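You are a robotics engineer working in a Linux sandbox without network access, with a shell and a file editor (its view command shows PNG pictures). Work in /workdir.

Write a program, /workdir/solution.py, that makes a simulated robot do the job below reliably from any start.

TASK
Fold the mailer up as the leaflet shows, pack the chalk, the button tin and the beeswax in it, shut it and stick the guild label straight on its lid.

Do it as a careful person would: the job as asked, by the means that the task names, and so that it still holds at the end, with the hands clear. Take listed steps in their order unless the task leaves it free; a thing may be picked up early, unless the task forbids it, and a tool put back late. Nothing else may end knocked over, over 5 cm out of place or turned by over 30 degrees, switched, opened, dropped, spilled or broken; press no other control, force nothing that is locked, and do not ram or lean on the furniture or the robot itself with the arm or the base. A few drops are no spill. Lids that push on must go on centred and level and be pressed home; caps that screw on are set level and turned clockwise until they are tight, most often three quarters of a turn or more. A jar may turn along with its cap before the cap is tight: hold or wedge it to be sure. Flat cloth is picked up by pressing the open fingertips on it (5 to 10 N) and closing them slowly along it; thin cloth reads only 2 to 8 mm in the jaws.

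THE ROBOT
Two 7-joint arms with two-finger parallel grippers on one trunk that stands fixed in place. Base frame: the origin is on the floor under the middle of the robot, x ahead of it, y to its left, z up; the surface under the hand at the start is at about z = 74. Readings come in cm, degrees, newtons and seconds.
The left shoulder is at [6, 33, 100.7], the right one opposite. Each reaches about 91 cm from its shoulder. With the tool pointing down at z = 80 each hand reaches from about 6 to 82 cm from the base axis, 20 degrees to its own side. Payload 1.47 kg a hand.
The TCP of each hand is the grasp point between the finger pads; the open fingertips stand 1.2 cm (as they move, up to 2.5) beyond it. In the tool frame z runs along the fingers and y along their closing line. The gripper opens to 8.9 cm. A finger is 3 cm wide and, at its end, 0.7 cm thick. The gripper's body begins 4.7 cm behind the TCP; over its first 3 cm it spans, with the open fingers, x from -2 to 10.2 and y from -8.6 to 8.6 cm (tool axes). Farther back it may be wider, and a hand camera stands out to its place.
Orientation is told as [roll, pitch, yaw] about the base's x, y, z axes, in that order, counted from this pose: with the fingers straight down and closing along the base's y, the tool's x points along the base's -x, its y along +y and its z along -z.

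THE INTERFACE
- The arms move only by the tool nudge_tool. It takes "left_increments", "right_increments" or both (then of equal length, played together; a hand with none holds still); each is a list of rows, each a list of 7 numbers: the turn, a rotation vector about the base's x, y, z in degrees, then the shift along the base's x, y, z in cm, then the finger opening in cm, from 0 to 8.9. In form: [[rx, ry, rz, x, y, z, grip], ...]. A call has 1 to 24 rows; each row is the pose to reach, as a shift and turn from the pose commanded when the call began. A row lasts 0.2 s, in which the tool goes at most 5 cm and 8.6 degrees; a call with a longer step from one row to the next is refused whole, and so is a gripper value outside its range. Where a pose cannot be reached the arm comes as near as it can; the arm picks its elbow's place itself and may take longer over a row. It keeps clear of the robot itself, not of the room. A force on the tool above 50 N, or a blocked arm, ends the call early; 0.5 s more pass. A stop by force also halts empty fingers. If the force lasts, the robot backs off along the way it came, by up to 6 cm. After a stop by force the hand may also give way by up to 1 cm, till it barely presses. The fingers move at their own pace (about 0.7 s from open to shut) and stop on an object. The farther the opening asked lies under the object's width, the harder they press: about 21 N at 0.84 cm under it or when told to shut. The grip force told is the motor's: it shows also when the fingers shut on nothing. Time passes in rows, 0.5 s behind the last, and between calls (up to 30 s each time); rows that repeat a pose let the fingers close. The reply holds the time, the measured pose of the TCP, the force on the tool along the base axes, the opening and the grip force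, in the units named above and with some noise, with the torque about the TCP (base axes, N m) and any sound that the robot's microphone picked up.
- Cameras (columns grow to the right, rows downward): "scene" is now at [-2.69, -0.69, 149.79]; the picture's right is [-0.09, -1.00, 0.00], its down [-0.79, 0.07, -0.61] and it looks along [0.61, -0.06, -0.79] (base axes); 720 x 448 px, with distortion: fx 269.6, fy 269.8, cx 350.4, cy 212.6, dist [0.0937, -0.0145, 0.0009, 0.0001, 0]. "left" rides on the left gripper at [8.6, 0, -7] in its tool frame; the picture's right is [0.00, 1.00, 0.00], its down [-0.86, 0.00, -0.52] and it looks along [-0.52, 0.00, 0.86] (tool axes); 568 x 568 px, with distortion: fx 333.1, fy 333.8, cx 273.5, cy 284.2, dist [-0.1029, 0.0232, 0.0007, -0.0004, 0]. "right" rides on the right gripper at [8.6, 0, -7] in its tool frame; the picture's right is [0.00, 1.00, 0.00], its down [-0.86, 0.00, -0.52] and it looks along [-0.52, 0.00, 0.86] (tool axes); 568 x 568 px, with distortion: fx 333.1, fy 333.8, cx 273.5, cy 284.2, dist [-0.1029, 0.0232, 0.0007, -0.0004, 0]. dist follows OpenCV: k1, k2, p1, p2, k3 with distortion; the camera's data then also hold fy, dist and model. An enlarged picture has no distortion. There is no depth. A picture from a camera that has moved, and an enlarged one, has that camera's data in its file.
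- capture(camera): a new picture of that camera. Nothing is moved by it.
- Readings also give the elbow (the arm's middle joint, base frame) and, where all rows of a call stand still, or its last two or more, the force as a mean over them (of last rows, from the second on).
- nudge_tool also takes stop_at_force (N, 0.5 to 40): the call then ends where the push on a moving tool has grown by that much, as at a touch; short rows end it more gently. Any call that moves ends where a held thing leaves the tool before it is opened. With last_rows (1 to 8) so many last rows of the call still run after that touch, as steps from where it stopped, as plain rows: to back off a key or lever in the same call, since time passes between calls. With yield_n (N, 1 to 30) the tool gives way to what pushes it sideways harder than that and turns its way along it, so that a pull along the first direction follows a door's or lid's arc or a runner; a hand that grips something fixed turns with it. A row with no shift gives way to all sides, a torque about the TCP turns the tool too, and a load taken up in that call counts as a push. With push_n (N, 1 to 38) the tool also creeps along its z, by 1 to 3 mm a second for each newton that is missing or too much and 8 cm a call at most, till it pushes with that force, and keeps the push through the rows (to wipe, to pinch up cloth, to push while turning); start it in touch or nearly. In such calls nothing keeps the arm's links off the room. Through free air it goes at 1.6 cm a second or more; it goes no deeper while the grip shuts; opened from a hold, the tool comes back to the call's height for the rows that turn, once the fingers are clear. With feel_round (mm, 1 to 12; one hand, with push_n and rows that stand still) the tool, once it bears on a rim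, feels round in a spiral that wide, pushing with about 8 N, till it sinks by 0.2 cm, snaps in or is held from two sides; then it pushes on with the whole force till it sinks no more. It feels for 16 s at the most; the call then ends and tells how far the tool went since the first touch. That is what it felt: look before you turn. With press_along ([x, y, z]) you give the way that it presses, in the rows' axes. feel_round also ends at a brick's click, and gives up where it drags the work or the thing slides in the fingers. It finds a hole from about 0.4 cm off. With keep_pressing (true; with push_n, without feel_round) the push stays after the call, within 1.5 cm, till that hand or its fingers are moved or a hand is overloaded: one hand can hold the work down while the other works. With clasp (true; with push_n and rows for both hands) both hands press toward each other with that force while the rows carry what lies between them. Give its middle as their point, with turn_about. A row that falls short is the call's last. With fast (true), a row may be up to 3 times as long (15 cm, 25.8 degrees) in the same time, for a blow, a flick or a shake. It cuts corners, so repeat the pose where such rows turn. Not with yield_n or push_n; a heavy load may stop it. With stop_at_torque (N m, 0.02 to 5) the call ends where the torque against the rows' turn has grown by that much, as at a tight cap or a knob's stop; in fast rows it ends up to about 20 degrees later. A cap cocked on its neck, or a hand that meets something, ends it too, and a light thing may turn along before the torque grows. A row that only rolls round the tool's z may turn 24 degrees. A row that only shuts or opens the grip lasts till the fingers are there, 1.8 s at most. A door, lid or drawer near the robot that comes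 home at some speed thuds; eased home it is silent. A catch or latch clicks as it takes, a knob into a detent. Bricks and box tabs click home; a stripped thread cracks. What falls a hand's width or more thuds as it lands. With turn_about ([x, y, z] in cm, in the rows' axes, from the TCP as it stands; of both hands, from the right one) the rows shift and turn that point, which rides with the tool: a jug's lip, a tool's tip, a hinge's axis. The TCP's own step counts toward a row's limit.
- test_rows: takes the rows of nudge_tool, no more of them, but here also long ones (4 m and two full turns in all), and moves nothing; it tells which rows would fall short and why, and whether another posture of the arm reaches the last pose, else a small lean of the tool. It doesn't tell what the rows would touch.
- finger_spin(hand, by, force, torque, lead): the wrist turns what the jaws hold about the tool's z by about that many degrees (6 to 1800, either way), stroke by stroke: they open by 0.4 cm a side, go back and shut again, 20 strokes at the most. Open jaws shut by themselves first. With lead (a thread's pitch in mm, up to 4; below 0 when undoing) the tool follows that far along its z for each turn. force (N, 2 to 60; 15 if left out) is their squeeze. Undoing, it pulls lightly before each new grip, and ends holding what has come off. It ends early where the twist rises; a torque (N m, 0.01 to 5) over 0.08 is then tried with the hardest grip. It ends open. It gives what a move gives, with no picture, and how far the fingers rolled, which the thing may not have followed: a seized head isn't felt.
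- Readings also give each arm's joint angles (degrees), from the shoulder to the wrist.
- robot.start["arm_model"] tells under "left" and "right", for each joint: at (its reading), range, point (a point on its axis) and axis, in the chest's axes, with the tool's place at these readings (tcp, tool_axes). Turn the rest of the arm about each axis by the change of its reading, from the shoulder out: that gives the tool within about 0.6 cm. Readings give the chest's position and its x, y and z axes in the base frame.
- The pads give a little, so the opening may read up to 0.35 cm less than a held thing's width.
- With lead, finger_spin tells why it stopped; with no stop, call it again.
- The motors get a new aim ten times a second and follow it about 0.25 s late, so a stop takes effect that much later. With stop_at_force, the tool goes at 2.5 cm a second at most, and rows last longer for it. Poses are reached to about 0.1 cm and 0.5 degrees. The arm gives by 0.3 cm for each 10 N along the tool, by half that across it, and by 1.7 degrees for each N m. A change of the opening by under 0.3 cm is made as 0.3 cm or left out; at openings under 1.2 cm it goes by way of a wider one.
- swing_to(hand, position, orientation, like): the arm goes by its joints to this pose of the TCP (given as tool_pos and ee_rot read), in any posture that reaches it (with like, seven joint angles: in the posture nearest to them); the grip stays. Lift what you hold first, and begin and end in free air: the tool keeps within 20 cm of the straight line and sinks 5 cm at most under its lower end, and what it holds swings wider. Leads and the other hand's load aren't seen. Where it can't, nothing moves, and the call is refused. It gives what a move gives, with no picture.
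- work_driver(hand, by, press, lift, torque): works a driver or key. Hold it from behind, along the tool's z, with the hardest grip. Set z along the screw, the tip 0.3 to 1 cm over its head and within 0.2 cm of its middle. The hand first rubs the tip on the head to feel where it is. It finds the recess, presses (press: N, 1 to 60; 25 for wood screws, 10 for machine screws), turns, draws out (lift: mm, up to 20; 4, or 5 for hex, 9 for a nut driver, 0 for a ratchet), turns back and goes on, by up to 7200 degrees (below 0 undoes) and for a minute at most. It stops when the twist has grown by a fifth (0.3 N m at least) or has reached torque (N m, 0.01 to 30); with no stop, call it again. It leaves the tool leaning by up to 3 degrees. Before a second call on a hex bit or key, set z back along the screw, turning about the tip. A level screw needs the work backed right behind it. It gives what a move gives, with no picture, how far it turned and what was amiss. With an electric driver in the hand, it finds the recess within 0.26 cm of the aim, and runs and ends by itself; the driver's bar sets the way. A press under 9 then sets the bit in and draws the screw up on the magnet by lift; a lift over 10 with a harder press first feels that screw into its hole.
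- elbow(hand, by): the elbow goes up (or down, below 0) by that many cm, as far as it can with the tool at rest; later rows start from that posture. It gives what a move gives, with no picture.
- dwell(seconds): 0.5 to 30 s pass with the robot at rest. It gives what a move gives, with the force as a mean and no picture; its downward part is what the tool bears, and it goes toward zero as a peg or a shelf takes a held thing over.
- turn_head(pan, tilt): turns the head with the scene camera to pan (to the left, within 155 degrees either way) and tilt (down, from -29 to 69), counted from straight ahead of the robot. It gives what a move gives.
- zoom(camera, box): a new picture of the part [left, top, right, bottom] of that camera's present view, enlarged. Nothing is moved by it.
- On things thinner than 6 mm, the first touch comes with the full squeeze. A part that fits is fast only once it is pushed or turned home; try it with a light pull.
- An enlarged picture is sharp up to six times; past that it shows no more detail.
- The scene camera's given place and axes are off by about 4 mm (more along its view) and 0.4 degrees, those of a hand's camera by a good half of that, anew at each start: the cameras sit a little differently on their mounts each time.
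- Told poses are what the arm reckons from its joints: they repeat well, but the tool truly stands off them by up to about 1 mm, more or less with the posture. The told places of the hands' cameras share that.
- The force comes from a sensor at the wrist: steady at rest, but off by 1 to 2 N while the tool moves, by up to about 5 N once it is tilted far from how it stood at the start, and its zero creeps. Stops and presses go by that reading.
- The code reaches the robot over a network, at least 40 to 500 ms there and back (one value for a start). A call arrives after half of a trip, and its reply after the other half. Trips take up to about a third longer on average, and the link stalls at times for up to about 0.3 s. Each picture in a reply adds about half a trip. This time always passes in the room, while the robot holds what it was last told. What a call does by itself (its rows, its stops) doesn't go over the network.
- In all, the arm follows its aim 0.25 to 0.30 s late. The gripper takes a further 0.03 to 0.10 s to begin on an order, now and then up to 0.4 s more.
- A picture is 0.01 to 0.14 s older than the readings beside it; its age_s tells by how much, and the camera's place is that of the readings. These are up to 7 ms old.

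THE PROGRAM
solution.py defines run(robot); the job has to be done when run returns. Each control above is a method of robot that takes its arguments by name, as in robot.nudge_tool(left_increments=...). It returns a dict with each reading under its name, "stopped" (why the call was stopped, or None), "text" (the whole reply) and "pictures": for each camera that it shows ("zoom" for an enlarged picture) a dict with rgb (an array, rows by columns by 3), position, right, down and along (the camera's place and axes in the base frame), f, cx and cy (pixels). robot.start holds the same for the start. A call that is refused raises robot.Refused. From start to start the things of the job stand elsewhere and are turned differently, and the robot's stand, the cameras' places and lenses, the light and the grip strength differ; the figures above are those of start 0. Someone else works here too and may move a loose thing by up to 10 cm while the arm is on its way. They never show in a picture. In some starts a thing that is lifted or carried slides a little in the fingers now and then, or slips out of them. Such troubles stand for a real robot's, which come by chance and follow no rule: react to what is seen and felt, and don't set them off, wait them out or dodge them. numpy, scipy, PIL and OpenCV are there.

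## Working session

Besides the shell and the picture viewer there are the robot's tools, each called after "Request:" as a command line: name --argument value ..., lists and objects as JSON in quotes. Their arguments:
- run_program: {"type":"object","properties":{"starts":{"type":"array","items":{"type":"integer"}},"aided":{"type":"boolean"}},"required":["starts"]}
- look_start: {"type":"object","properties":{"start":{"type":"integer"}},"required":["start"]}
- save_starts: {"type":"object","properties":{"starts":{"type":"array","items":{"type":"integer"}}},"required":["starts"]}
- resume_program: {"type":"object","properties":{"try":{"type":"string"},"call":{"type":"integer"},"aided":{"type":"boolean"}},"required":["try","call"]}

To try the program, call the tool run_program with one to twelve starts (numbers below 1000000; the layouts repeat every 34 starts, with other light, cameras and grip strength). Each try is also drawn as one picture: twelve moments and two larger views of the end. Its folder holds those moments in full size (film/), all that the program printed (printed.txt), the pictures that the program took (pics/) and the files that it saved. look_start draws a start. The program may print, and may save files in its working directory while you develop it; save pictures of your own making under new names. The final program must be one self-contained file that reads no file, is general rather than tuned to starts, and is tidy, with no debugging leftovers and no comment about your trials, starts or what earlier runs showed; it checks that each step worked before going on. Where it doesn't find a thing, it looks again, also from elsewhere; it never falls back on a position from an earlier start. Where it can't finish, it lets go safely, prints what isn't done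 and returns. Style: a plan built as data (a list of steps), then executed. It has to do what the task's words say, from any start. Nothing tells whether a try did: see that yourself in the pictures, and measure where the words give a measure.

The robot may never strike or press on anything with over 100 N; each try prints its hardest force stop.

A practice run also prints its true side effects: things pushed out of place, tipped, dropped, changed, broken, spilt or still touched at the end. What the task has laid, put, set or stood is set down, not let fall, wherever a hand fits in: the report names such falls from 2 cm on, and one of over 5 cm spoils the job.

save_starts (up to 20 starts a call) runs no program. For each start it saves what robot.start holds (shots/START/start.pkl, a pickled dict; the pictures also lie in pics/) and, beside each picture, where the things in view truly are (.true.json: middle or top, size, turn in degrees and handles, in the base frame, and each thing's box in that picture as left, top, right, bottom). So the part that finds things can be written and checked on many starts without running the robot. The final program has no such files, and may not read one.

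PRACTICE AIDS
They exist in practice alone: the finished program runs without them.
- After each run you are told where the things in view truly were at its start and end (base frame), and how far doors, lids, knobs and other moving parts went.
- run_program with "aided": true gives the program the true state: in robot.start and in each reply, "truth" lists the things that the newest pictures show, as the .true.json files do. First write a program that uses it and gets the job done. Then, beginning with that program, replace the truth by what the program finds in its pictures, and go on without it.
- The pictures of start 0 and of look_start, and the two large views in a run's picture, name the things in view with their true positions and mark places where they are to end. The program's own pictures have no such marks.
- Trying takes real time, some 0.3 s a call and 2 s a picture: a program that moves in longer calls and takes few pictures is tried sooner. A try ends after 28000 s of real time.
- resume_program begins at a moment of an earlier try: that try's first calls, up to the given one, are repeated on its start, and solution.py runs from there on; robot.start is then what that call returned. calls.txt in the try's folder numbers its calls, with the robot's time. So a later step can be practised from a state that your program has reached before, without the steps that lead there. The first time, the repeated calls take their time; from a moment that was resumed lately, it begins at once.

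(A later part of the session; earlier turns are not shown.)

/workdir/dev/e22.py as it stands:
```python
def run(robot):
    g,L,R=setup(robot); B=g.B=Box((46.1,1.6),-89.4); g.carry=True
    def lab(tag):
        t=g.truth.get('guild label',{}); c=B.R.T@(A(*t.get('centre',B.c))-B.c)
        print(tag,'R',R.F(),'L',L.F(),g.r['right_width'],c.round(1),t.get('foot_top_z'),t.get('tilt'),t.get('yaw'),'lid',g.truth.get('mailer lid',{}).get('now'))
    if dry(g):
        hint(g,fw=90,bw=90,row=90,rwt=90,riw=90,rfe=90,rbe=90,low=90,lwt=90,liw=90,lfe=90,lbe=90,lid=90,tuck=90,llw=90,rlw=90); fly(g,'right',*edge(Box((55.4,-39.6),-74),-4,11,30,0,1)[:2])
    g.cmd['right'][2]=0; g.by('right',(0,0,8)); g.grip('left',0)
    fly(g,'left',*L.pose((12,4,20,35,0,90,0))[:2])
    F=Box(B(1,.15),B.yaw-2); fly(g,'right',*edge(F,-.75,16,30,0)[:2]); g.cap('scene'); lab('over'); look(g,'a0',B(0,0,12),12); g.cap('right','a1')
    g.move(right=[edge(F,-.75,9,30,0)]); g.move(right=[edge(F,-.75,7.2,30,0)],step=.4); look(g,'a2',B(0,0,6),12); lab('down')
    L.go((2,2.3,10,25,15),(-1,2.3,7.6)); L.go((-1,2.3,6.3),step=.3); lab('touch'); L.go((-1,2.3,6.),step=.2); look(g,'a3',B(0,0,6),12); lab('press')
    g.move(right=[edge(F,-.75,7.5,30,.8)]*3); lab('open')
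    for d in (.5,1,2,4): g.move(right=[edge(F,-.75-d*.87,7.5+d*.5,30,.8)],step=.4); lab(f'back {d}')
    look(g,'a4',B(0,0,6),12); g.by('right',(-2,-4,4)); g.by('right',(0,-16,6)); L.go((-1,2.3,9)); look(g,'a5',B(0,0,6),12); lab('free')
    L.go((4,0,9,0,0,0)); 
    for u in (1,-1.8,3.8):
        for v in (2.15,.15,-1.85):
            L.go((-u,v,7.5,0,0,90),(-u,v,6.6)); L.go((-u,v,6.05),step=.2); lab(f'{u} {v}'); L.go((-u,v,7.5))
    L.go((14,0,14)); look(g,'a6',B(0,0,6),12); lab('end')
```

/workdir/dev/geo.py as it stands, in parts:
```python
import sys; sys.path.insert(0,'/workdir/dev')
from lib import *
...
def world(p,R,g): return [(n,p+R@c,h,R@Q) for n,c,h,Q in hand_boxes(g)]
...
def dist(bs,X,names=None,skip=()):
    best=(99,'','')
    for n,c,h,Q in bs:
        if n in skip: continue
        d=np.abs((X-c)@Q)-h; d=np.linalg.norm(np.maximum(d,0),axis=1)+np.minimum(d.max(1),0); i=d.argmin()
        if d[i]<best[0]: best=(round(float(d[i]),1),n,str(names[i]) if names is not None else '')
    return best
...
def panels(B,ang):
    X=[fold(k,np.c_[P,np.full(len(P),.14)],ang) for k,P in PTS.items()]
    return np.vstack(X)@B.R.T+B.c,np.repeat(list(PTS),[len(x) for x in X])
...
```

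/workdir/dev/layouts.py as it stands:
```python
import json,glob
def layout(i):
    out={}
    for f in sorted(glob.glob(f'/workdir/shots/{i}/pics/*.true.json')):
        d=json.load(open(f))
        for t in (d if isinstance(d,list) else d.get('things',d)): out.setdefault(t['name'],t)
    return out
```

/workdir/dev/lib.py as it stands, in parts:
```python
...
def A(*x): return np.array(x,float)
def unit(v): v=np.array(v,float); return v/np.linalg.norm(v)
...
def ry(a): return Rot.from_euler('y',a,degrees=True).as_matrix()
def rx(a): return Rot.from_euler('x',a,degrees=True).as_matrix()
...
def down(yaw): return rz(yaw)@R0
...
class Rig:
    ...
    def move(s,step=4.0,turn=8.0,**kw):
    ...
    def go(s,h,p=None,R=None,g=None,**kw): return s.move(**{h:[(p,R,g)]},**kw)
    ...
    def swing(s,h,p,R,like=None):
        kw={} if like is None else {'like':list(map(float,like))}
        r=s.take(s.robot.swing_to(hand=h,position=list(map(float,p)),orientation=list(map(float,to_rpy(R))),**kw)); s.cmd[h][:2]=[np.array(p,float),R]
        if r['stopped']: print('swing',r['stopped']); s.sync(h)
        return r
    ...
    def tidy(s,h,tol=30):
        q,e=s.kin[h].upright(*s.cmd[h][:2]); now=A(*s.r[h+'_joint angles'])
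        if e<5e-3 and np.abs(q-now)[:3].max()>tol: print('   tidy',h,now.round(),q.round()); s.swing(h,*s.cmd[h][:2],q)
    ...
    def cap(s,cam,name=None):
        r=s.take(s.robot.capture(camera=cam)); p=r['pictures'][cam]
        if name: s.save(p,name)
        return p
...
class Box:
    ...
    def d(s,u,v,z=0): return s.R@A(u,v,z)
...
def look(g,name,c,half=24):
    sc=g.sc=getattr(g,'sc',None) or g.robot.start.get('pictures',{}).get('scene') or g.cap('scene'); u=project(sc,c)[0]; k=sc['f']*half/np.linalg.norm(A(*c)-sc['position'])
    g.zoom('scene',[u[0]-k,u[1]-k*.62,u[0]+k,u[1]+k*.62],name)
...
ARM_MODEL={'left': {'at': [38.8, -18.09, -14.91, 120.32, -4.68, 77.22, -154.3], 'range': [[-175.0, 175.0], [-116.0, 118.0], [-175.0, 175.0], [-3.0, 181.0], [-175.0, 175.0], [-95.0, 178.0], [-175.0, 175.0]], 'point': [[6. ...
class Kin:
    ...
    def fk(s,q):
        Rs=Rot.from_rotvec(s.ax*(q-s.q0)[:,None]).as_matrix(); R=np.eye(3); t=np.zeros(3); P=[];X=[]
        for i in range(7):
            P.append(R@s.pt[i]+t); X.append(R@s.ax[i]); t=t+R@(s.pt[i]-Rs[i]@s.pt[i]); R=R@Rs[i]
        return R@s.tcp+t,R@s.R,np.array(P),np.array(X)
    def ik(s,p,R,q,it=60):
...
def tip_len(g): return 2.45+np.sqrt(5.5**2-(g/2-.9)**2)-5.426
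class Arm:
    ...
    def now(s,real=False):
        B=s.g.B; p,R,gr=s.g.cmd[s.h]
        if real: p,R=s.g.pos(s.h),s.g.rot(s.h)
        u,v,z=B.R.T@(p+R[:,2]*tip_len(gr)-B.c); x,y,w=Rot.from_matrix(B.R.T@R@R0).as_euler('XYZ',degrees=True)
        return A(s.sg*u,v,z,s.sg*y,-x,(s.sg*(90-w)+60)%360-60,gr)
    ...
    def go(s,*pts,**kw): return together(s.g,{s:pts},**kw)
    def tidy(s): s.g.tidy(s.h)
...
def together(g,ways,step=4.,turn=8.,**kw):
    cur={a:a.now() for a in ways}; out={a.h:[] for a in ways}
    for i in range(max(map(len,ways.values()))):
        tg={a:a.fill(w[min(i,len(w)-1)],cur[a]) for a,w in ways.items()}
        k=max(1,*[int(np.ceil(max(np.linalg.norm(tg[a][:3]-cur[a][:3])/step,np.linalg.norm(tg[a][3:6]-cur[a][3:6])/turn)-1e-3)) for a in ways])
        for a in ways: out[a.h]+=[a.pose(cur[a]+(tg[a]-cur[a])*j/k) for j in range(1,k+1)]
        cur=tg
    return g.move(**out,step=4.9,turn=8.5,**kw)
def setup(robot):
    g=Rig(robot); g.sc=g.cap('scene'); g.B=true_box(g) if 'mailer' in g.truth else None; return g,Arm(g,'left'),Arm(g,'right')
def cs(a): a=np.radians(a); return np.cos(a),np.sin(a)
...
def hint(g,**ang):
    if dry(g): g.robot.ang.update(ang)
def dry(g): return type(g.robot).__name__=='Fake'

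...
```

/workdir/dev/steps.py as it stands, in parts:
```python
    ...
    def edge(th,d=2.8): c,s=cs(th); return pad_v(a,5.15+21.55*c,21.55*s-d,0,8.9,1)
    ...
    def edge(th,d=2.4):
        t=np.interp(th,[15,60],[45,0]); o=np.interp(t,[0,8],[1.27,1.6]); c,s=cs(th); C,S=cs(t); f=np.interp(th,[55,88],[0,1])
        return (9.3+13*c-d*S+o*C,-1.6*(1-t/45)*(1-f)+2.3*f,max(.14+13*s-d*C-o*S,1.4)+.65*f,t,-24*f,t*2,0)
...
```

```bash
cd /workdir; cat >> dev/lib.py <<'E'
def postures(k,p,R,near=None):
    out=[]
    for j1,j2,j3 in ((0,0,0),(30,10,20),(-20,10,40),(30,10,-30),(50,20,10),(10,30,-70),(-10,30,70)):
        for j5 in (0,100,-100):
            q,e=k.ik(np.array(p,float),R,np.radians([j1,j2,j3,125,j5,60,0]))
            if e>3e-3 or q[5]<0: continue
            m=np.degrees(np.minimum(q-k.lim[:,0],k.lim[:,1]-q)); P=k.fk(q)[2]; q=np.degrees(q)
            out.append((np.maximum(0,35-m).sum()+1.5*max(0,40-q[5])-P[3,2]*1.5+.15*abs(q[4])+(0 if near is None else .15*np.abs(q-near).sum()),q))
    return sorted(out,key=lambda x:x[0])
E
cat > /tmp/k.py <<'E'
import sys; sys.path.insert(0,'/workdir/dev')
from lib import *; from layouts import layout
exec(open('/workdir/dev/steps.py').read())
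k=Kin(ARM_MODEL['right'],A(0,0,100.71))
for i in range(34):
    t=layout(i).get('guild label'); F=Box(t['centre'],t['yaw']); o=[]
    for side in (1,-1):
        c=postures(k,*edge(F,-4,9.5,30,0,side)[:2])
        if c: o.append((round(c[0][0]),side,c[0][1].round().astype(int).tolist(),k.fk(np.radians(c[0][1]))[2][3].round().tolist()))
    print(i,t['centre'][:2],t['yaw'],*[x if j==0 else x[:2] for j,x in enumerate(sorted(o))])
for s in (1,-1): print(postures(k,*edge(Box((46,0),-90),-1,10,35,0,s)[:2])[:2])
E
python3 /tmp/k.py
```

```text
0 [62.0, -37.9] -72.0 (-174, -1, [15, 10, -31, 142, 128, 42, 120], [16.0, -33.0, 129.0]) (-174, 1)
1 [56.8, -37.8] -94.0 (-128, 1, [-86, -42, 93, 156, 161, 41, -33], [10.0, -13.0, 122.0]) (-120, -1)
2 [55.4, -39.6] -74.0 (-169, -1, [16, -1, -38, 154, 126, 41, 115], [11.0, -35.0, 130.0]) (-169, 1)
3 [64.5, -30.7] -118.0 (-175, -1, [22, 14, -6, 135, -114, 40, 58], [18.0, -29.0, 128.0]) (-175, 1)
4 [53.0, -34.1] -89.0 (-119, 1, [-72, -45, 87, 164, 161, 43, -31], [4.0, -12.0, 122.0]) (-113, -1)
5 [58.7, -38.4] -91.0 (-139, 1, [-95, -35, 95, 153, 157, 42, -41], [13.0, -16.0, 125.0]) (-127, -1)
6 [56.3, -35.9] -99.0 (-135, -1, [79, -35, -89, 158, -156, 44, 41], [8.0, -50.0, 125.0]) (-126, 1)
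7 [63.1, -42.0] -83.0 (-171, -1, [37, 15, -53, 141, 140, 40, 122], [17.0, -30.0, 128.0]) (-170, 1)
8 [63.5, -26.7] -126.0 (-176, -1, [44, 19, -19, 130, -93, 45, 52], [17.0, -25.0, 127.0]) (-176, 1)
9 [71.5, -33.6] -107.0 (-167, 1, [-38, 28, 45, 126, -137, 41, -133], [22.0, -41.0, 125.0]) (-164, -1)
10 [54.2, -42.4] -87.0 (-156, 1, [-88, -14, 72, 159, 144, 43, -60], [11.0, -27.0, 130.0]) (-152, -1)
11 [71.0, -35.1] -108.0 (-167, 1, [-41, 27, 45, 127, -138, 40, -133], [21.0, -41.0, 125.0]) (-165, -1)
12 [60.8, -34.6] -83.0 (-153, 1, [-103, -22, 101, 149, 152, 41, -53], [14.0, -22.0, 127.0]) (-145, -1)
13 [66.6, -30.2] -80.0 (-151, 1, [-112, -31, 114, 137, 152, 39, -45], [17.0, -19.0, 125.0]) (-142, -1)
14 [51.2, -29.5] -96.0 (-139, -1, [43, -14, -34, 165, -151, 38, 68], [6.0, -37.0, 130.0]) (-137, 1)
15 [60.5, -34.5] -91.0 (-132, 1, [-91, -41, 98, 149, 161, 38, -35], [12.0, -13.0, 122.0]) (-129, -1)
16 [61.3, -35.5] -95.0 (-139, -1, [91, -38, -100, 148, -159, 39, 38], [11.0, -52.0, 123.0]) (-125, 1)
17 [55.3, -38.9] -55.0 (-180, -1, [-50, 7, 19, 145, 94, 51, 123], [13.0, -39.0, 129.0]) (-180, 1)
18 [58.2, -39.4] -98.0 (-130, -1, [78, -40, -95, 153, -161, 39, 35], [7.0, -53.0, 123.0]) (-124, 1)
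19 [71.6, -40.0] -88.0 (-150, 1, [50, 37, -59, 127, 148, 38, -39], [22.0, -21.0, 122.0]) (-141, -1)
20 [53.4, -43.4] -87.0 (-159, 1, [-86, -13, 67, 160, 141, 44, -60], [11.0, -28.0, 130.0]) (-156, -1)
21 [60.1, -30.8] -101.0 (-163, -1, [-65, 12, 72, 149, -146, 40, 61], [14.0, -38.0, 129.0]) (-159, 1)
22 [57.1, -37.9] -91.0 (-135, 1, [-89, -37, 91, 156, 158, 43, -39], [11.0, -15.0, 124.0]) (-123, -1)
23 [56.3, -35.8] -121.0 (-172, -1, [79, 4, -66, 151, -118, 40, 64], [12.0, -30.0, 130.0]) (-172, 1)
24 [78.1, -39.1] -82.0 (-158, 1, [40, 44, -53, 113, 139, 41, -31], [26.0, -22.0, 119.0]) (-152, -1)
25 [64.7, -28.2] -85.0 (-131, 1, [-97, -38, 107, 140, 161, 35, -38], [13.0, -15.0, 123.0]) (-130, -1)
26 [71.0, -28.6] -92.0 (-147, -1, [120, -42, -115, 129, -151, 39, 33], [21.0, -49.0, 121.0]) (-134, 1)
27 [65.6, -43.4] -66.0 (-174, -1, [-15, 18, -10, 130, 109, 46, 127], [19.0, -37.0, 127.0]) (-174, 1)
28 [53.4, -38.8] -118.0 (-164, -1, [5, -5, 1, 158, -130, 40, 67], [9.0, -33.0, 130.0]) (-164, 1)
29 [71.7, -35.4] -52.0 (-172, -1, [-12, 27, -6, 116, 99, 48, 134], [24.0, -37.0, 124.0]) (-172, 1)
30 [64.0, -34.5] -68.0 (-173, -1, [16, 13, -28, 139, 127, 42, 122], [17.0, -32.0, 128.0]) (-173, 1)
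31 [57.1, -34.0] -54.0 (-179, -1, [-46, 7, 24, 145, 102, 47, 121], [13.0, -38.0, 129.0]) (-179, 1)
32 [62.7, -33.0] -67.0 (-174, -1, [18, 10, -29, 141, 128, 41, 120], [16.0, -32.0, 129.0]) (-174, 1)
33 [47.6, -47.0] -112.0 (-116, 1, [-141, 34, 110, 170, -163, 39, -134], [-3.0, -46.0, 126.0]) (-114, -1)
[(np.float64(-178.76175199552432), array([  61.63491413,    8.49061078,   -7.43197537,  138.88254836,
        -97.46461382,   41.26676542, -130.59951542])), (np.float64(-178.67000503278567), array([  49.06643058,    8.44052051,    5.46530672,  138.95021127,
        -98.12906637,   42.95458644, -130.8682554 ]))]
[(np.float64(-178.7558637383317), array([ 70.95177214,   8.81054434, -16.99222775, 138.83581906,
       -96.928035  ,  39.96742761,  49.59076112])), (np.float64(-178.74210992196987), array([ 58.71713665,   8.45733562,  -4.42298355, 138.88865876,
       -97.60867179,  41.67528033,  49.34129077]))]
```

```bash
cd /workdir; python3 - <<'E'
s=open('dev/lib.py').read()
s=s.replace("""        for j5 in (0,100,-100):
            q,e=k.ik(np.array(p,float),R,np.radians([j1,j2,j3,125,j5,60,0]))
            if e>3e-3 or q[5]<0: continue""","""        for j5,j6 in ((0,60),(0,-50),(100,60),(-100,60)):
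            q,e=k.ik(np.array(p,float),R,np.radians([j1,j2,j3,125,j5,j6,0]))
            if e>3e-3: continue""").replace("1.5*max(0,40-q[5])","1.5*max(0,40-abs(q[5]))")
open('dev/lib.py','w').write(s)
E
python3 /tmp/k.py | cut -c1-110 | awk 'NR%2==0'
sed -i "s/    F=Box(B(1,.15),B.yaw-2); fly/    p,Q,_=edge(B,-3,24,90,0,1,u=18); g.swing('right',p,Q,g.kin['right'].upright(p,Q)[0]); F=Box(B(1,.15),B.yaw-2); fly/" dev/e22.py; dev/mk dev/steps.py dev/e22.py; dev/dry 46.1 1.6 -89.4 | grep -v "^[0-9-]\|R \["
```

```text
1 [56.8, -37.8] -94.0 (-163, -1, [-21, 24, 15, 164, 0, -67, -97], [22.0, -38.0, 125.0]) (-162, 1)
3 [64.5, -30.7] -118.0 (-175, -1, [22, 14, -6, 135, -114, 40, 58], [18.0, -29.0, 128.0]) (-175, 1)
5 [58.7, -38.4] -91.0 (-169, -1, [-32, 26, 20, 160, -7, -63, -101], [22.0, -40.0, 125.0]) (-169, 1)
7 [63.1, -42.0] -83.0 (-180, -1, [-31, 29, 4, 147, -35, -55, -89], [22.0, -42.0, 124.0]) (-180, 1)
9 [71.5, -33.6] -107.0 (-177, -1, [21, 35, -7, 131, 37, -46, -96], [26.0, -26.0, 122.0]) (-177, 1)
11 [71.0, -35.1] -108.0 (-178, 1, [31, 36, -20, 133, 32, -43, 94], [25.0, -24.0, 122.0]) (-177, -1)
13 [66.6, -30.2] -80.0 (-184, -1, [-16, 29, 11, 146, -13, -53, -95], [24.0, -37.0, 124.0]) (-183, 1)
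15 [60.5, -34.5] -91.0 (-173, -1, [-10, 25, 9, 158, 1, -63, -94], [23.0, -35.0, 125.0]) (-173, 1)
17 [55.3, -38.9] -55.0 (-180, -1, [-50, 7, 19, 145, 94, 51, 123], [13.0, -39.0, 129.0]) (-180, 1)
19 [71.6, -40.0] -88.0 (-181, -1, [-30, 35, 19, 135, -12, -46, -99], [25.0, -42.0, 122.0]) (-181, 1)
21 [60.1, -30.8] -101.0 (-173, 1, [28, 26, -9, 156, 28, -59, 95], [22.0, -26.0, 125.0]) (-172, -1)
23 [56.3, -35.8] -121.0 (-173, 1, [35, 27, -5, 151, 62, -57, 89], [21.0, -23.0, 124.0]) (-172, -1)
25 [64.7, -28.2] -85.0 (-183, -1, [4, 27, 0, 150, -1, -57, -90], [24.0, -32.0, 124.0]) (-183, 1)
27 [65.6, -43.4] -66.0 (-174, -1, [-15, 18, -10, 130, 109, 46, 127], [19.0, -37.0, 127.0]) (-174, 1)
29 [71.7, -35.4] -52.0 (-172, -1, [-12, 27, -6, 116, 99, 48, 134], [24.0, -37.0, 124.0]) (-172, 1)
31 [57.1, -34.0] -54.0 (-179, -1, [-46, 7, 24, 145, 102, 47, 121], [13.0, -38.0, 129.0]) (-179, 1)
33 [47.6, -47.0] -112.0 (-139, -1, [16, 27, -28, 176, 4, -78, -74], [23.0, -31.0, 125.0]) (-139, 1)
        -97.46461382,   41.26676542, -130.59951542])), (np.float64(-178.67000503278567), array([  49.06643058,
[(np.float64(-178.7558637383317), array([ 70.95177214,   8.81054434, -16.99222775, 138.83581906,
       -97.60867179,  41.67528033,  49.34129077]))]
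ok
   fly right [ -54.   41.   89.  101.  -41.   80. -137.] [-55.  22.  16. 157. -54. -54.  87.]
   fly left [  75.  -27.  -63.  121.  -25.   74. -158.] [  76.   -6.  -66.  127.   37.   55. -101.]
   fly right [ 24. -13.   0. 125.   0.  69. 113.] [  63.    2.   -6.  139.  -93.   47. -137.]
    #14 t=25 hh(1.5, 'pad', 'back')
    #15 t=27 hh(1.4, 'pad', 'back')
    #16 t=28 hh(1.6, 'back', 'pad')
    #18 t=30 hh(1.6, 'back', 'pad')
    #19 t=31 hh(1.8, 'back', 'pad')
time 77 calls 57
```

Request:
resume_program --try "058_start36" --call 211 --aided true

```text
start 36: the program crashed; ended at 397 s after 5 calls; force stops 0; side effects: swap label is still touched; picture: runs/060_start36/film.png
truly, at the start (base frame, cm): mailer middle [52.9, 1.6, 74.1], turned -90.0 degrees; chalk middle [74.9, 25.7, 74.8], turned -118.0 degrees; mailer inside top [53.3, 1.6, 74.3], turned -90.0 degrees; button tin middle [59.6, 41.2, 74.8], turned 105.0 degrees; beeswax middle [65.1, 22.5, 74.8], turned -157.0 degrees; guild label middle [55.4, -39.6, 81.6], turned -74.0 degrees; mailer right front ear middle [44.7, -9.6, 74.1], turned to -0.0 degrees (shut 90.0, open 0.0); mailer right outer wall middle [52.8, -10.8, 74.1], turned to -0.0 degrees (shut 90.0, open 0.0); mailer right wall top middle [52.7, -14.2, 74.1], turned to -0.0 degrees (shut 90.0, open 0.0); mailer right inner wall middle [52.7, -17.5, 74.1], turned to -0.0 degrees (shut 90.0, open 0.0); mailer front wall middle [44.7, 1.6, 74.1], turned to 0.0 degrees (shut 90.0, open 0.0); mailer right back ear middle [60.8, -9.7, 74.1], turned to 0.0 degrees (shut 90.0, open 0.0); mailer left inner wall middle [53.0, 20.7, 74.1], turned to -0.0 degrees (shut 90.0, open 0.0); mailer left wall top middle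 [53.0, 17.4, 74.1], turned to -0.0 degrees (shut 90.0, open 0.0); mailer left front ear middle [44.9, 12.9, 74.1], turned to -0.0 degrees (shut 90.0, open 0.0); mailer back wall middle [61.1, 1.5, 74.1], turned to -0.0 degrees (shut 90.0, open 0.0)
truly, at the end (base frame, cm): button tin middle [59.6, 41.2, 74.8], turned 105.0 degrees; beeswax middle [65.1, 22.5, 74.8], turned -157.0 degrees; guild label middle [52.5, -40.4, 92.8], turned -72.0 degrees; mailer left wall top middle [46.0, 10.7, 80.2], turned to 92.9 degrees (shut 90.0, open 0.0); mailer left outer wall middle [46.0, 11.0, 77.2], turned to 89.6 degrees (shut 90.0, open 0.0); mailer left inner wall middle [46.0, 10.3, 77.2], turned to 86.4 degrees (shut 90.0, open 0.0); label feeder middle [60.5, -38.1, 77.7], turned -74.0 degrees; mailer lid middle [46.1, 1.6, 80.1], turned to 90.8 degrees (shut 90.0, open 0.0); mailer front wall middle [40.9, 1.6, 77.2], turned to 89.2 degrees (shut 90.0, open 0.0); mailer right wall top middle [46.2, -7.4, 80.3], turned to 90.0 degrees (shut 90.0, open 0.0); mailer right inner wall middle [46.2, -7.0, 77.3], turned to 89.3 degrees (shut 90.0, open 0.0); mailer right outer wall middle [46.2, -7.7, 77.2], turned to 89.5 degrees (shut 90.0, open 0.0)
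truly, parts that move: mailer right front ear turns from 90 (shut) to 0 (open) degrees: -0 at the start, -0 to -0 on the way, -0 at the end; mailer right outer wall turns from 90 (shut) to 0 (open) degrees: -0 at the start, -0 to 89.5 on the way, 89.5 at the end; mailer right wall top turns from 90 (shut) to 0 (open) degrees: -0 at the start, -0 to 90 on the way, 90 at the end; mailer right inner wall turns from 90 (shut) to 0 (open) degrees: -0 at the start, -0 to 89.3 on the way, 89.3 at the end; mailer front wall turns from 90 (shut) to 0 (open) degrees: 0 at the start, 0 to 89.2 on the way, 89.2 at the end; mailer right back ear turns from 90 (shut) to 0 (open) degrees: 0 at the start, 0 to 0 on the way, 0 at the end; mailer left inner wall turns from 90 (shut) to 0 (open) degrees: -0 at the start, -0 to 86.4 on the way, 86.4 at the end; mailer left wall top turns from 90 (shut) to 0 (open) degrees: -0 at the start, -0 to 92.9 on the way, 92.9 at the end
   fly left [50. 38.  1. 90. 71. 22. 91.] [  76.   -6.  -66.  127.   37.   55. -101.]
Traceback (most recent call last):
  File "solution.py", line 400, in run
    p,Q,_=edge(B,-3,24,90,0,1,u=18); g.swing('right',p,Q,g.kin['right'].upright(p,Q)[0]); F=Box(B(1,.15),B.yaw-2); fly(g,'right',*edge(F,-.75,16,30,0)[:2]); g.cap('scene'); lab('over'); look(g,'a0',B(0,0,12),12); g.cap('right','a1')
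                                     ~~~~~~~^^^^^^^^^^^^^^^^^^^^^^^^^^^^^^^^^^^^^^^^^^^^
  File "solution.py", line 82, in swing
    r=s.take(s.robot.swing_to(hand=h,position=list(map(float,p)),orientation=list(map(float,to_rpy(R))),**kw)); s.cmd[h][:2]=[np.array(p,float),R]
             ~~~~~~~~~~~~~~~~^^^^^^^^^^^^^^^^^^^^^^^^^^^^^^^^^^^^^^^^^^^^^^^^^^^^^^^^^^^^^^^^^^^^^^^^^^^^^^^^
Refused: it found no way there; nothing moved
```

```bash
cd /workdir; dev/pr 060 140 | head -14; dev/sheet 060 4 400 'a?'
```

```text
   fly left [50. 38.  1. 90. 71. 22. 91.] [  76.   -6.  -66.  127.   37.   55. -101.]
Traceback (most recent call last):
  File "solution.py", line 400, in run
    p,Q,_=edge(B,-3,24,90,0,1,u=18); g.swing('right',p,Q,g.kin['right'].upright(p,Q)[0]); F=Box(B(1,.15),B.yaw-2); fly(g,'right',*edge(F,-.7
                                     ~~~~~~~^^^^^^^^^^^^^^^^^^^^^^^^^^^^^^^^^^^^^^^^^^^^
  File "solution.py", line 82, in swing
    r=s.take(s.robot.swing_to(hand=h,position=list(map(float,p)),orientation=list(map(float,to_rpy(R))),**kw)); s.cmd[h][:2]=[np.array(p,flo
             ~~~~~~~~~~~~~~~~^^^^^^^^^^^^^^^^^^^^^^^^^^^^^^^^^^^^^^^^^^^^^^^^^^^^^^^^^^^^^^^^^^^^^^^^^^^^^^^^
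  File "/workdir/dev/sheet", line 10, in <module>
    sheet(names,'/tmp/s.png',cols,w); print(d,len(names))
    ~~~~~^^^^^^^^^^^^^^^^^^^^^^^^^^^
  File "/workdir/dev/util.py", line 26, in sheet
    cv2.imwrite(out,np.vstack(rows))
                    ~~~~~~~~~^^^^^^
ValueError: need at least one array to concatenate
```

```bash
cd /workdir; cat >> dev/lib.py <<'E'
def strays(k,a,b):
    P=np.array([k.fk(np.radians(a+(b-a)*t))[0] for t in np.linspace(0,1,13)]); d=P[-1]-P[0]
    t=np.clip((P-P[0])@d/max(d@d,1e-6),0,1)
    return min(P[0,2],P[-1,2])-P[:,2].min(),np.linalg.norm(P-P[0]-t[:,None]*d,axis=1).max()
def route(k,a,b):
    floor=min(k.fk(np.radians(q))[0][2] for q in (a,b))-1; way=[]
    for t in np.linspace(0,1,9):
        q=a+(b-a)*t
        for _ in range(20):
            p,_,P,X=k.fk(np.radians(q))
            if p[2]>=floor: break
            rise=np.cross(X,p-P)[:,2]*A(0,1,0,1,0,0,0); q=q+3*unit(rise)
        way.append(q)
    return way
def fly(g,h,p,R,near=None,q=None):
    k=g.kin[h]; now=A(*g.r[h+'_joint angles'])
    if q is None: q=postures(k,p,R,near)[0][1]
    way=route(k,now,q); i=0; print('   fly',h,now.round(),q.round())
    while i<8:
        for j in range(8,i,-1):
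            dip,off=strays(k,way[i],way[j])
            if j>i+1 and (dip>4 or off>17): continue
            try: g.swing(h,*((p,R) if j==8 else k.fk(np.radians(way[j]))[:2]),way[j]); print('    hop',j,round(dip,1),round(off,1)); break
            except g.robot.Refused as e: print('    refused',j,round(dip,1),round(off,1))
        else: raise RuntimeError('no way')
        i=j
E
sed -i 's/+.15\*abs(q\[4\])+(0 if/+.15*abs(q[4])+.1*abs(q[2])+(0 if/' dev/lib.py
cat > /tmp/k2.py <<'E'
import sys; sys.path.insert(0,'/workdir/dev')
from lib import *
k=Kin(ARM_MODEL['right'],A(0,0,100.71))
a=A(-5,7,-37,154,-70,-54,114)
for b in (A(24,-13,0,125,0,69,113),A(50,2,7,139,-93,48,-137)): print(strays(k,a,b)); print(np.round([k.fk(np.radians(q))[0] for q in route(k,a,b)]).tolist())
print(strays(k,A(9,-6,13,124,2,62,-69),A(-4,5,-45,158,-76,-57,111)))
E
python3 /tmp/k2.py; sed -i "s/p,Q,_=edge(B,-3,24,90,0,1,u=18); g.swing('right',p,Q,g.kin\['right'\].upright(p,Q)\[0\]); //" dev/e22.py;  dev/mk dev/steps.py dev/e22.py; dev/dry 46.1 1.6 -89.4 | grep -v "^[0-9-]\|R \["
```

```text
(np.float64(0.6124571751666821), np.float64(9.940488702324625))
[[49.0, -42.0, 93.0], [53.0, -42.0, 93.0], [56.0, -42.0, 93.0], [58.0, -41.0, 94.0], [59.0, -39.0, 95.0], [58.0, -35.0, 96.0], [55.0, -29.0, 97.0], [50.0, -23.0, 98.0], [43.0, -17.0, 100.0]]
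(np.float64(8.640966716560186), np.float64(9.794726600244461))
[[49.0, -42.0, 93.0], [52.0, -35.0, 92.0], [53.0, -29.0, 92.0], [55.0, -23.0, 93.0], [54.0, -18.0, 93.0], [53.0, -12.0, 93.0], [50.0, -8.0, 91.0], [47.0, -4.0, 90.0], [43.0, 0.0, 91.0]]
(np.float64(1.6288692428104952), np.float64(12.554850616788126))
ok
   fly right [ -54.   41.   89.  101.  -41.   80. -137.] [-55.  22.  16. 157. -54. -54.  87.]
    hop 7 3.5 10.2
    hop 8 0.0 0.3
   fly left [  75.  -27.  -63.  121.  -25.   74. -158.] [  10.   -2.   -1.  126.   42.   58. -105.]
    hop 8 0.0 4.2
   fly right [-59.   5.  18. 154. -71. -49. 113.] [  63.    2.   -6.  139.  -93.   47. -137.]
    hop 5 3.8 4.2
    hop 8 0.5 1.5
    #15 t=29 hh(1.5, 'pad', 'back')
    #16 t=31 hh(1.4, 'pad', 'back')
    #17 t=32 hh(1.6, 'back', 'pad')
    #19 t=34 hh(1.6, 'back', 'pad')
    #20 t=35 hh(1.8, 'back', 'pad')
time 81 calls 58
```

Request:
resume_program --try "058_start36" --call 211 --aided true

```text
start 36: the program ran to its end; ended at 468 s after 75 calls; force stops 0; side effects: none; picture: runs/061_start36/film.png
truly, at the start (base frame, cm): mailer middle [52.9, 1.6, 74.1], turned -90.0 degrees; chalk middle [74.9, 25.7, 74.8], turned -118.0 degrees; mailer inside top [53.3, 1.6, 74.3], turned -90.0 degrees; button tin middle [59.6, 41.2, 74.8], turned 105.0 degrees; beeswax middle [65.1, 22.5, 74.8], turned -157.0 degrees; guild label middle [55.4, -39.6, 81.6], turned -74.0 degrees; mailer right front ear middle [44.7, -9.6, 74.1], turned to -0.0 degrees (shut 90.0, open 0.0); mailer right outer wall middle [52.8, -10.8, 74.1], turned to -0.0 degrees (shut 90.0, open 0.0); mailer right wall top middle [52.7, -14.2, 74.1], turned to -0.0 degrees (shut 90.0, open 0.0); mailer right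 inner wall middle [52.7, -17.5, 74.1], turned to -0.0 degrees (shut 90.0, open 0.0); mailer front wall middle [44.7, 1.6, 74.1], turned to 0.0 degrees (shut 90.0, open 0.0); mailer right back ear middle [60.8, -9.7, 74.1], turned to 0.0 degrees (shut 90.0, open 0.0); mailer left inner wall middle [53.0, 20.7, 74.1], turned to -0.0 degrees (shut 90.0, open 0.0); mailer left wall top middle [53.0, 17.4, 74.1], turned to -0.0 degrees (shut 90.0, open 0.0); mailer left front ear middle [44.9, 12.9, 74.1], turned to -0.0 degrees (shut 90.0, open 0.0); mailer back wall middle [61.1, 1.5, 74.1], turned to -0.0 degrees (shut 90.0, open 0.0)
truly, at the end (base frame, cm): mailer middle [46.2, 1.5, 74.1], turned -89.0 degrees; chalk middle [74.9, 25.7, 74.8], turned -118.0 degrees; button tin middle [59.6, 41.2, 74.8], turned 105.0 degrees; beeswax middle [65.1, 22.5, 74.8], turned -157.0 degrees; guild label middle [46.5, 0.4, 80.2], turned -89.0 degrees; mailer left wall top middle [46.1, 10.5, 80.2], turned to 92.9 degrees (shut 90.0, open 0.0); mailer left lid wing middle [46.2, 9.7, 77.8], turned to 89.0 degrees (shut 90.0, open 0.0); mailer left outer wall middle [46.1, 10.8, 77.2], turned to 89.6 degrees (shut 90.0, open 0.0); mailer left inner wall middle [46.1, 10.1, 77.3], turned to 86.4 degrees (shut 90.0, open 0.0); mailer left front ear middle [43.2, 10.5, 77.1], turned to 89.4 degrees (shut 90.0, open 0.0); mailer lid middle [46.2, 1.5, 80.0], turned to 91.5 degrees (shut 90.0, open 0.0); mailer tuck flap middle [41.3, 1.4, 77.1], turned to 88.1 degrees (shut 90.0, open 0.0); mailer front wall middle [41.0, 1.4, 77.2], turned to 89.3 degrees (shut 90.0, open 0.0); mailer back wall middle [51.3, 1.6, 77.2], turned to 91.1 degrees (shut 90.0, open 0.0); mailer right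 wall top middle [46.3, -7.5, 80.3], turned to 90.0 degrees (shut 90.0, open 0.0); mailer right front ear middle [43.4, -7.6, 77.1], turned to 89.4 degrees (shut 90.0, open 0.0)
truly, parts that move: mailer right front ear turns from 90 (shut) to 0 (open) degrees: -0 at the start, -0 to 89.4 on the way, 89.4 at the end; mailer right outer wall turns from 90 (shut) to 0 (open) degrees: -0 at the start, -0 to 89.5 on the way, 89.5 at the end; mailer right wall top turns from 90 (shut) to 0 (open) degrees: -0 at the start, -0 to 90 on the way, 90 at the end; mailer right inner wall turns from 90 (shut) to 0 (open) degrees: -0 at the start, -0 to 89.4 on the way, 89.4 at the end; mailer front wall turns from 90 (shut) to 0 (open) degrees: 0 at the start, 0 to 89.3 on the way, 89.3 at the end; mailer right back ear turns from 90 (shut) to 0 (open) degrees: 0 at the start, 0 to 0 on the way, 0 at the end; mailer left inner wall turns from 90 (shut) to 0 (open) degrees: -0 at the start, -0 to 86.4 on the way, 86.4 at the end; mailer left wall top turns from 90 (shut) to 0 (open) degrees: -0 at the start, -0 to 92.9 on the way, 92.9 at the end
 [50. 38.  1. 90. 71. 22. 91.] [  10.   -2.   -1.  126.   42.   58. -105.]
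    hop 8 0.0 5.8
   fly right [ -5.   7. -37. 154. -70. -54. 114.] [  63.    2.   -6.  139.  -93.   47. -137.]
    refused 5 3.3 3.9
    refused 4 1.8 2.4
    refused 3 0.1 1.2
    hop 2 0.1 0.6
    refused 7 3.0 4.1
    refused 6 1.8 2.6
    refused 5 1.2 1.5
    refused 4 0.6 0.7
    hop 3 0.0 0.1
    refused 8 3.7 4.2
    refused 7 2.6 2.7
    refused 6 1.2 1.5
    refused 5 0.0 0.7
    hop 4 0.0 0.2
    refused 8 1.9 2.7
    refused 7 0.6 1.5
    refused 6 0.1 0.7
    hop 5 0.1 0.2
    refused 8 0.7 1.6
    hop 7 0.0 0.7
    hop 8 0.0 0.2
over R [-1.2  1.1 -0.8] L [ 0.1 -0.2  0.1] 0.04 [ 1.1  0.5 16. ] [88.9, 91.1] 13 -90.0 lid 90.8
down R [-1.2  1.  -0.3] L [ 0.1 -0.1  0.4] 0.04 [1.1 0.5 7.2] [80.1, 82.3] 12 -89.0 lid 90.8
touch R [-2.2  3.8 -1.7] L [ 2.4 -4.5 12.8] 0.04 [1.1 0.6 7.2] [80.1, 82.3] 28 -89.0 lid 91.5
press R [-2.6  4.3 -2.2] L [ 3.4 -7.1 18.9] 0.04 [1.1 0.6 7.2] [80.1, 82.3] 28 -89.0 lid 91.5
open R [-1.1  0.9 -0.8] L [ 2.8 -6.7 18.3] 0.8 [1.1 0.5 7.2] [80.2, 82.1] 24 -89.0 lid 91.5
back 0.5 R [-0.9  1.  -0.8] L [ 2.4 -6.1 18.1] 0.8 [1.1 0.5 7.2] [80.2, 82.1] 22 -89.0 lid 91.5
back 1 R [-1.  1. -1.] L [ 2.3 -5.8 18. ] 0.8 [1.1 0.5 7.2] [80.2, 82.1] 20 -89.0 lid 91.5
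back 2 R [-1.1  1.1 -0.6] L [ 2.2 -5.4 17.7] 0.8 [1.1 0.3 6.5] [80.2, 80.7] 6 -89.0 lid 91.5
back 4 R [-1.   0.9 -0.9] L [ 2.  -5.2 17.6] 0.8 [1.1 0.3 6.5] [80.2, 80.7] 6 -89.0 lid 91.5
free R [-1.2  0.9 -0.9] L [0.1 0.1 0.3] 0.8 [1.1 0.3 6.2] [80.0, 80.4] 3 -89.0 lid 91.5
1 2.15 R [-1.1  0.9 -0.8] L [ 1.4 -1.7  5.7] 0.8 [1.1 0.3 6.2] [80.0, 80.4] 3 -89.0 lid 91.5
1 0.15 R [-1.3  0.9 -0.8] L [ 0.2 -0.3  3.8] 0.8 [1.1 0.3 6.2] [80.0, 80.4] 3 -89.0 lid 91.5
1 -1.85 R [-1.4  1.1 -1.1] L [ 0.2 -0.3  2.4] 0.8 [1.1 0.3 6.2] [80.0, 80.4] 3 -89.0 lid 91.5
-1.8 2.15 R [-1.5  1.  -0.9] L [ 1.3 -1.5  5.4] 0.8 [1.1 0.3 6.2] [80.0, 80.4] 3 -89.0 lid 91.5
-1.8 0.15 R [-1.3  1.1 -0.8] L [ 0.9 -1.3  3.9] 0.8 [1.1 0.3 6.2] [80.0, 80.4] 3 -89.0 lid 91.5
-1.8 -1.85 R [-1.5  1.1 -0.7] L [ 0.7 -0.5  2.4] 0.8 [1.1 0.3 6.2] [80.0, 80.4] 3 -89.0 lid 91.5
3.8 2.15 R [-1.5  0.9 -0.8] L [ 1.5 -1.9  5.4] 0.8 [1.2 0.4 6.2] [80.0, 80.4] 3 -89.0 lid 91.5
3.8 0.15 R [-1.4  1.1 -0.8] L [ 1.  -0.9  3.4] 0.8 [1.2 0.4 6.2] [80.0, 80.4] 3 -89.0 lid 91.5
3.8 -1.85 R [-1.5  1.  -0.8] L [ 0.3 -0.4  2.8] 0.8 [1.2 0.4 6.2] [80.0, 80.4] 3 -89.0 lid 91.5
end R [-1.9  0.9 -0.7] L [ 0.4 -0.8  0.5] 0.8 [1.2 0.4 6.2] [80.0, 80.4] 3 -89.0 lid 91.5
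```

```bash
cd /workdir; dev/pr 061 140 | head -24; dev/sheet 061 4 400 'a?' 2>&1 | tail -1
```

```text
   fly left [50. 38.  1. 90. 71. 22. 91.] [  10.   -2.   -1.  126.   42.   58. -105.]
    hop 8 0.0 5.8
   fly right [ -5.   7. -37. 154. -70. -54. 114.] [  63.    2.   -6.  139.  -93.   47. -137.]
    refused 5 3.3 3.9
    refused 4 1.8 2.4
    refused 3 0.1 1.2
    hop 2 0.1 0.6
    refused 7 3.0 4.1
    refused 6 1.8 2.6
    refused 5 1.2 1.5
    refused 4 0.6 0.7
    hop 3 0.0 0.1
    refused 8 3.7 4.2
    refused 7 2.6 2.7
    refused 6 1.2 1.5
    refused 5 0.0 0.7
    hop 4 0.0 0.2
    refused 8 1.9 2.7
    refused 7 0.6 1.5
    refused 6 0.1 0.7
    hop 5 0.1 0.2
    refused 8 0.7 1.6
    hop 7 0.0 0.7
    hop 8 0.0 0.2
/workdir/runs/061_start36 7
```

View /tmp/s.png

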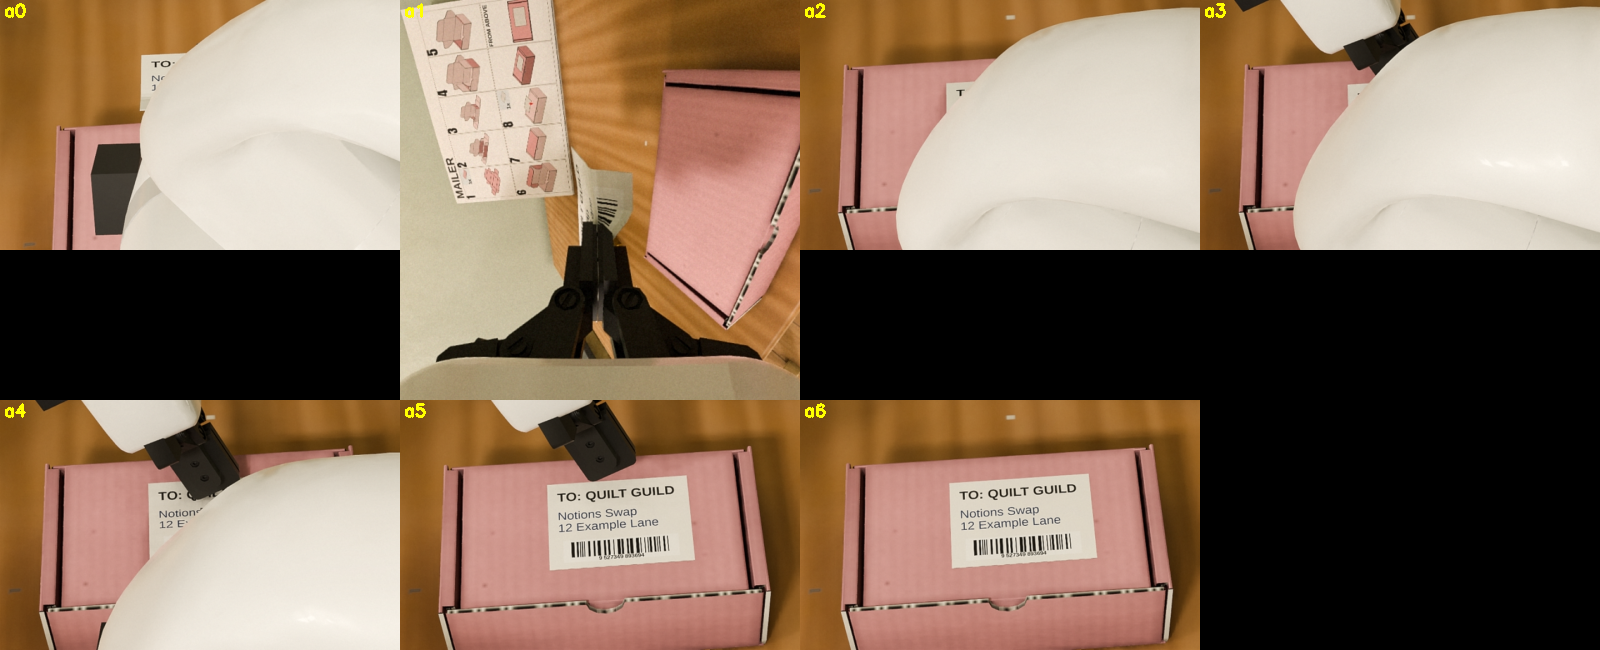

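```bash
cd /workdir
cat > /tmp/c.py <<'E'
import sys; sys.path.insert(0,'/workdir/dev')
from geo import *
B=Box((46,0),-90); ang=dict(fw=90,bw=90,row=90,rwt=90,riw=90,rfe=90,rbe=90,low=90,lwt=90,liw=90,lfe=90,lbe=90)
X,N=panels(B,ang)
def pose(u,v,w,tilt,lv,G,tipz=.85,dv=0):
    T=ry(-np.sign(u)*tilt); R=B.R@T@rx(lv)@down(90); c=B(u,v,.28+w/2*cs(tilt)[1])
    return c+B.R@T@A(0,dv,tipz)-R[:,2]*tip_len(G),R,G
for u,v,w,tilt,lv in [(4.2,2.2,4.6,t,lv) for t in (0,8,12,16) for lv in (12,18)]+[(3.6,2.2,4.6,t,18) for t in (6,10)]+[(4.2,1.8,4.6,12,18),(0,-1.8,5.8,0,0),(0,-1.8,5.8,0,6),(0,-1.5,3.8,0,6),(0,-1.5,3.8,0,12)]:
    o=[]
    for G in (w,w+.8):
        bs=world(*pose(u,v,w,tilt,lv,G)); o.append([dist(bs,X[m],N[m]) for m in (np.isin(N,('bw','lid','tuck')),~np.isin(N,('bw','lid','tuck')))])
    print(u,v,w,tilt,lv,o[1])
E
python3 /tmp/c.py; python3 -c "
import sys; sys.path.insert(0,'dev')
from layouts import *
l=layout(2)
for k in ('chalk','button tin','beeswax','mailer inside'): print(l.get(k))"
```

```text
4.2 2.2 4.6 0 12 [(-0.4, 'bbox', 'lid'), (-0.7, 'link', 'row')]
4.2 2.2 4.6 0 18 [(0.8, 'bbox', 'lid'), (-0.6, 'link', 'row')]
4.2 2.2 4.6 8 12 [(-0.5, 'bbox', 'lid'), (0.1, 'link', 'riw')]
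4.2 2.2 4.6 8 18 [(0.7, 'bbox', 'lid'), (-0.1, 'link', 'riw')]
4.2 2.2 4.6 12 12 [(-0.5, 'bbox', 'lid'), (0.7, 'link', 'riw')]
4.2 2.2 4.6 12 18 [(0.7, 'bbox', 'lid'), (0.5, 'link', 'riw')]
4.2 2.2 4.6 16 12 [(-0.5, 'bbox', 'lid'), (1.1, 'back', 'riw')]
4.2 2.2 4.6 16 18 [(0.7, 'bbox', 'lid'), (1.0, 'back', 'riw')]
3.6 2.2 4.6 6 18 [(0.7, 'bbox', 'lid'), (-0.1, 'link', 'riw')]
3.6 2.2 4.6 10 18 [(0.7, 'bbox', 'lid'), (0.6, 'link', 'riw')]
4.2 1.8 4.6 12 18 [(1.1, 'bbox', 'lid'), (0.5, 'link', 'rwt')]
0 -1.8 5.8 0 0 [(0.9, 'bbox', 'lid'), (0.8, 'link', 'rwt')]
0 -1.8 5.8 0 6 [(2.1, 'bbox', 'lid'), (0.7, 'link', 'lwt')]
0 -1.5 3.8 0 6 [(1.9, 'bbox', 'lid'), (1.5, 'link', 'lwt')]
0 -1.5 3.8 0 12 [(3.1, 'bbox', 'lid'), (0.9, 'link', 'fw')]
{'name': 'chalk', 'centre': [74.9, 25.7, 74.8], 'size': [5.8, 3.8, 1.7], 'yaw': -118.0, 'tilt': 0, 'foot_top_z': [74.0, 75.7], 'box': [199, 360, 249, 398]}
{'name': 'button tin', 'centre': [59.6, 41.2, 74.8], 'size': [4.6, 4.6, 1.7], 'yaw': 105.0, 'tilt': 0, 'foot_top_z': [74.0, 75.7], 'box': [330, 265, 372, 307]}
{'name': 'beeswax', 'centre': [65.1, 22.5, 74.8], 'size': [4.8, 4.2, 1.7], 'yaw': -157.0, 'tilt': 0, 'foot_top_z': [74.0, 75.7], 'box': [175, 305, 211, 342]}
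{'name': 'mailer inside', 'top': [53.3, 1.6, 74.3], 'size': [14.2, 7.6], 'yaw': -90.0}
```

```bash
cd /workdir; cat > dev/e23.py <<'E'
def run(robot):
    g,L,R=setup(robot); B=g.B
    if dry(g): hint(g,fw=90,bw=90,row=90,rwt=90,riw=90,rfe=90,rbe=90,low=90,lwt=90,liw=90,lfe=90,lbe=90); together(g,{L:[(16,-4,14,0,-33,0,3.5)],R:[(16,-4,14,0,-20,0,3.5)]})
    R.go((24,-4,18)); L.go((24,-2,20,0,-10,0,7))
    def held(F,lv,G,dv=0,T=np.eye(3),z=0,up=0):
        Q=F.R@T@rx(lv)@down(90); return F(0,0,z+up)+F.R@T@A(0,dv,.85)-Q[:,2]*tip_len(G),Q,G
    def say(tag,n):
        t=g.truth.get(n,{}); print(tag,L.F(),g.r['left_width'],(B.R.T@(A(*t.get('centre',B.c))-B.c)).round(1),t.get('yaw'),t.get('tilt'),g.truth.get('mailer',{}).get('centre'))
    for n,c,yaw,w,lv,dv,u,v,tilt in (('button tin',(59.6,41.2),-81,4.6,20,0,-4.7,1.6,15),('beeswax',(65.1,22.5),-67,4.2,20,0,4.9,1.6,15),('chalk',(74.9,25.7),-28,3.8,8,-1.4,0,-.4,0)):
        F=Box(c,yaw); g.move(left=[held(F,lv,7,dv,up=13)]); L.tidy(); g.cap('left',n[:3]+'0'); g.move(left=[held(F,lv,7,dv,up=3),held(F,lv,7,dv)],step=3)
        g.move(left=[held(F,lv,w+.3,dv)]+[held(F,lv,w-.8,dv)]*3); say('grip',n); g.carry=True; G=w-.8
        g.move(left=[held(F,lv,G,dv,up=2),held(F,lv,G,dv,up=11)]); P=Box(B(u,v),B.yaw); T=ry(-np.sign(u)*tilt); z=.28+w/2*cs(tilt)[1]
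        g.move(left=[held(P,lv,G,dv,T,z,9)]); say('over',n)
        g.move(left=[held(P,lv,G,dv,T,z,.6)],step=1.5); say('near',n); g.move(left=[held(P,lv,G,dv,T,z,0)],step=.3); say('down',n); g.carry=False
        g.move(left=[held(P,lv,w+.7,dv,T,z,0)]*3); say('open',n); look(g,n[:3]+'1',B(0,0,2),13)
        g.move(left=[held(P,lv,w+.7,dv,T,z,2.5)],step=1); say('up',n); g.move(left=[held(P,lv,w+.7,dv,T,z,12)])
    L.go((24,-2,18,0,-10,0,3)); look(g,'z',B(0,0,2),13)
    for n in ('button tin','beeswax','chalk'): say(n,n)
E
dev/mk dev/steps.py dev/e23.py; dev/dry 46.1 1.6 -89.4 | grep "#\|time\|tidy"; cat > dev/n <<'E'
#!/bin/bash
ls /workdir/runs | tail -1
E
chmod +x dev/n
```

```text
ok
   tidy left [ 104.  -18. -112.  127.  -34.   29. -156.] [  -9.    6.    0.  129.   -0.   24. -179.]
    #8 t=13 lREACH(0.3,) lJOINT(7, 4)
    #9 t=14 lJOINT(7, 4)
    #10 t=16 lJOINT(7, 0) lREACH(0.7,)
    #11 t=19 lcard(0.1, 'link', 'llw')
    #13 t=22 lcard(0.9, 'link', 'lwt')
    #14 t=23 lcard(0.6, 'link', 'lwt')
    #18 t=28 lcard(-1.2, 'palm', 'tuck')
    #20 t=30 lcard(0.7, 'cam', 'llw')
    #22 t=33 lcard(0.8, 'cam', 'llw')
    #23 t=36 lcard(-2.4, 'palm', 'tuck')
    #25 t=39 lcard(0.8, 'link', 'rwt')
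    #26 t=40 lcard(0.5, 'link', 'riw')
    #30 t=46 lcard(-1.6, 'palm', 'tuck')
    #35 t=54 lcard(-2.2, 'palm', 'tuck')
    #42 t=63 lJOINT(7, 0)
time 64 calls 43
```

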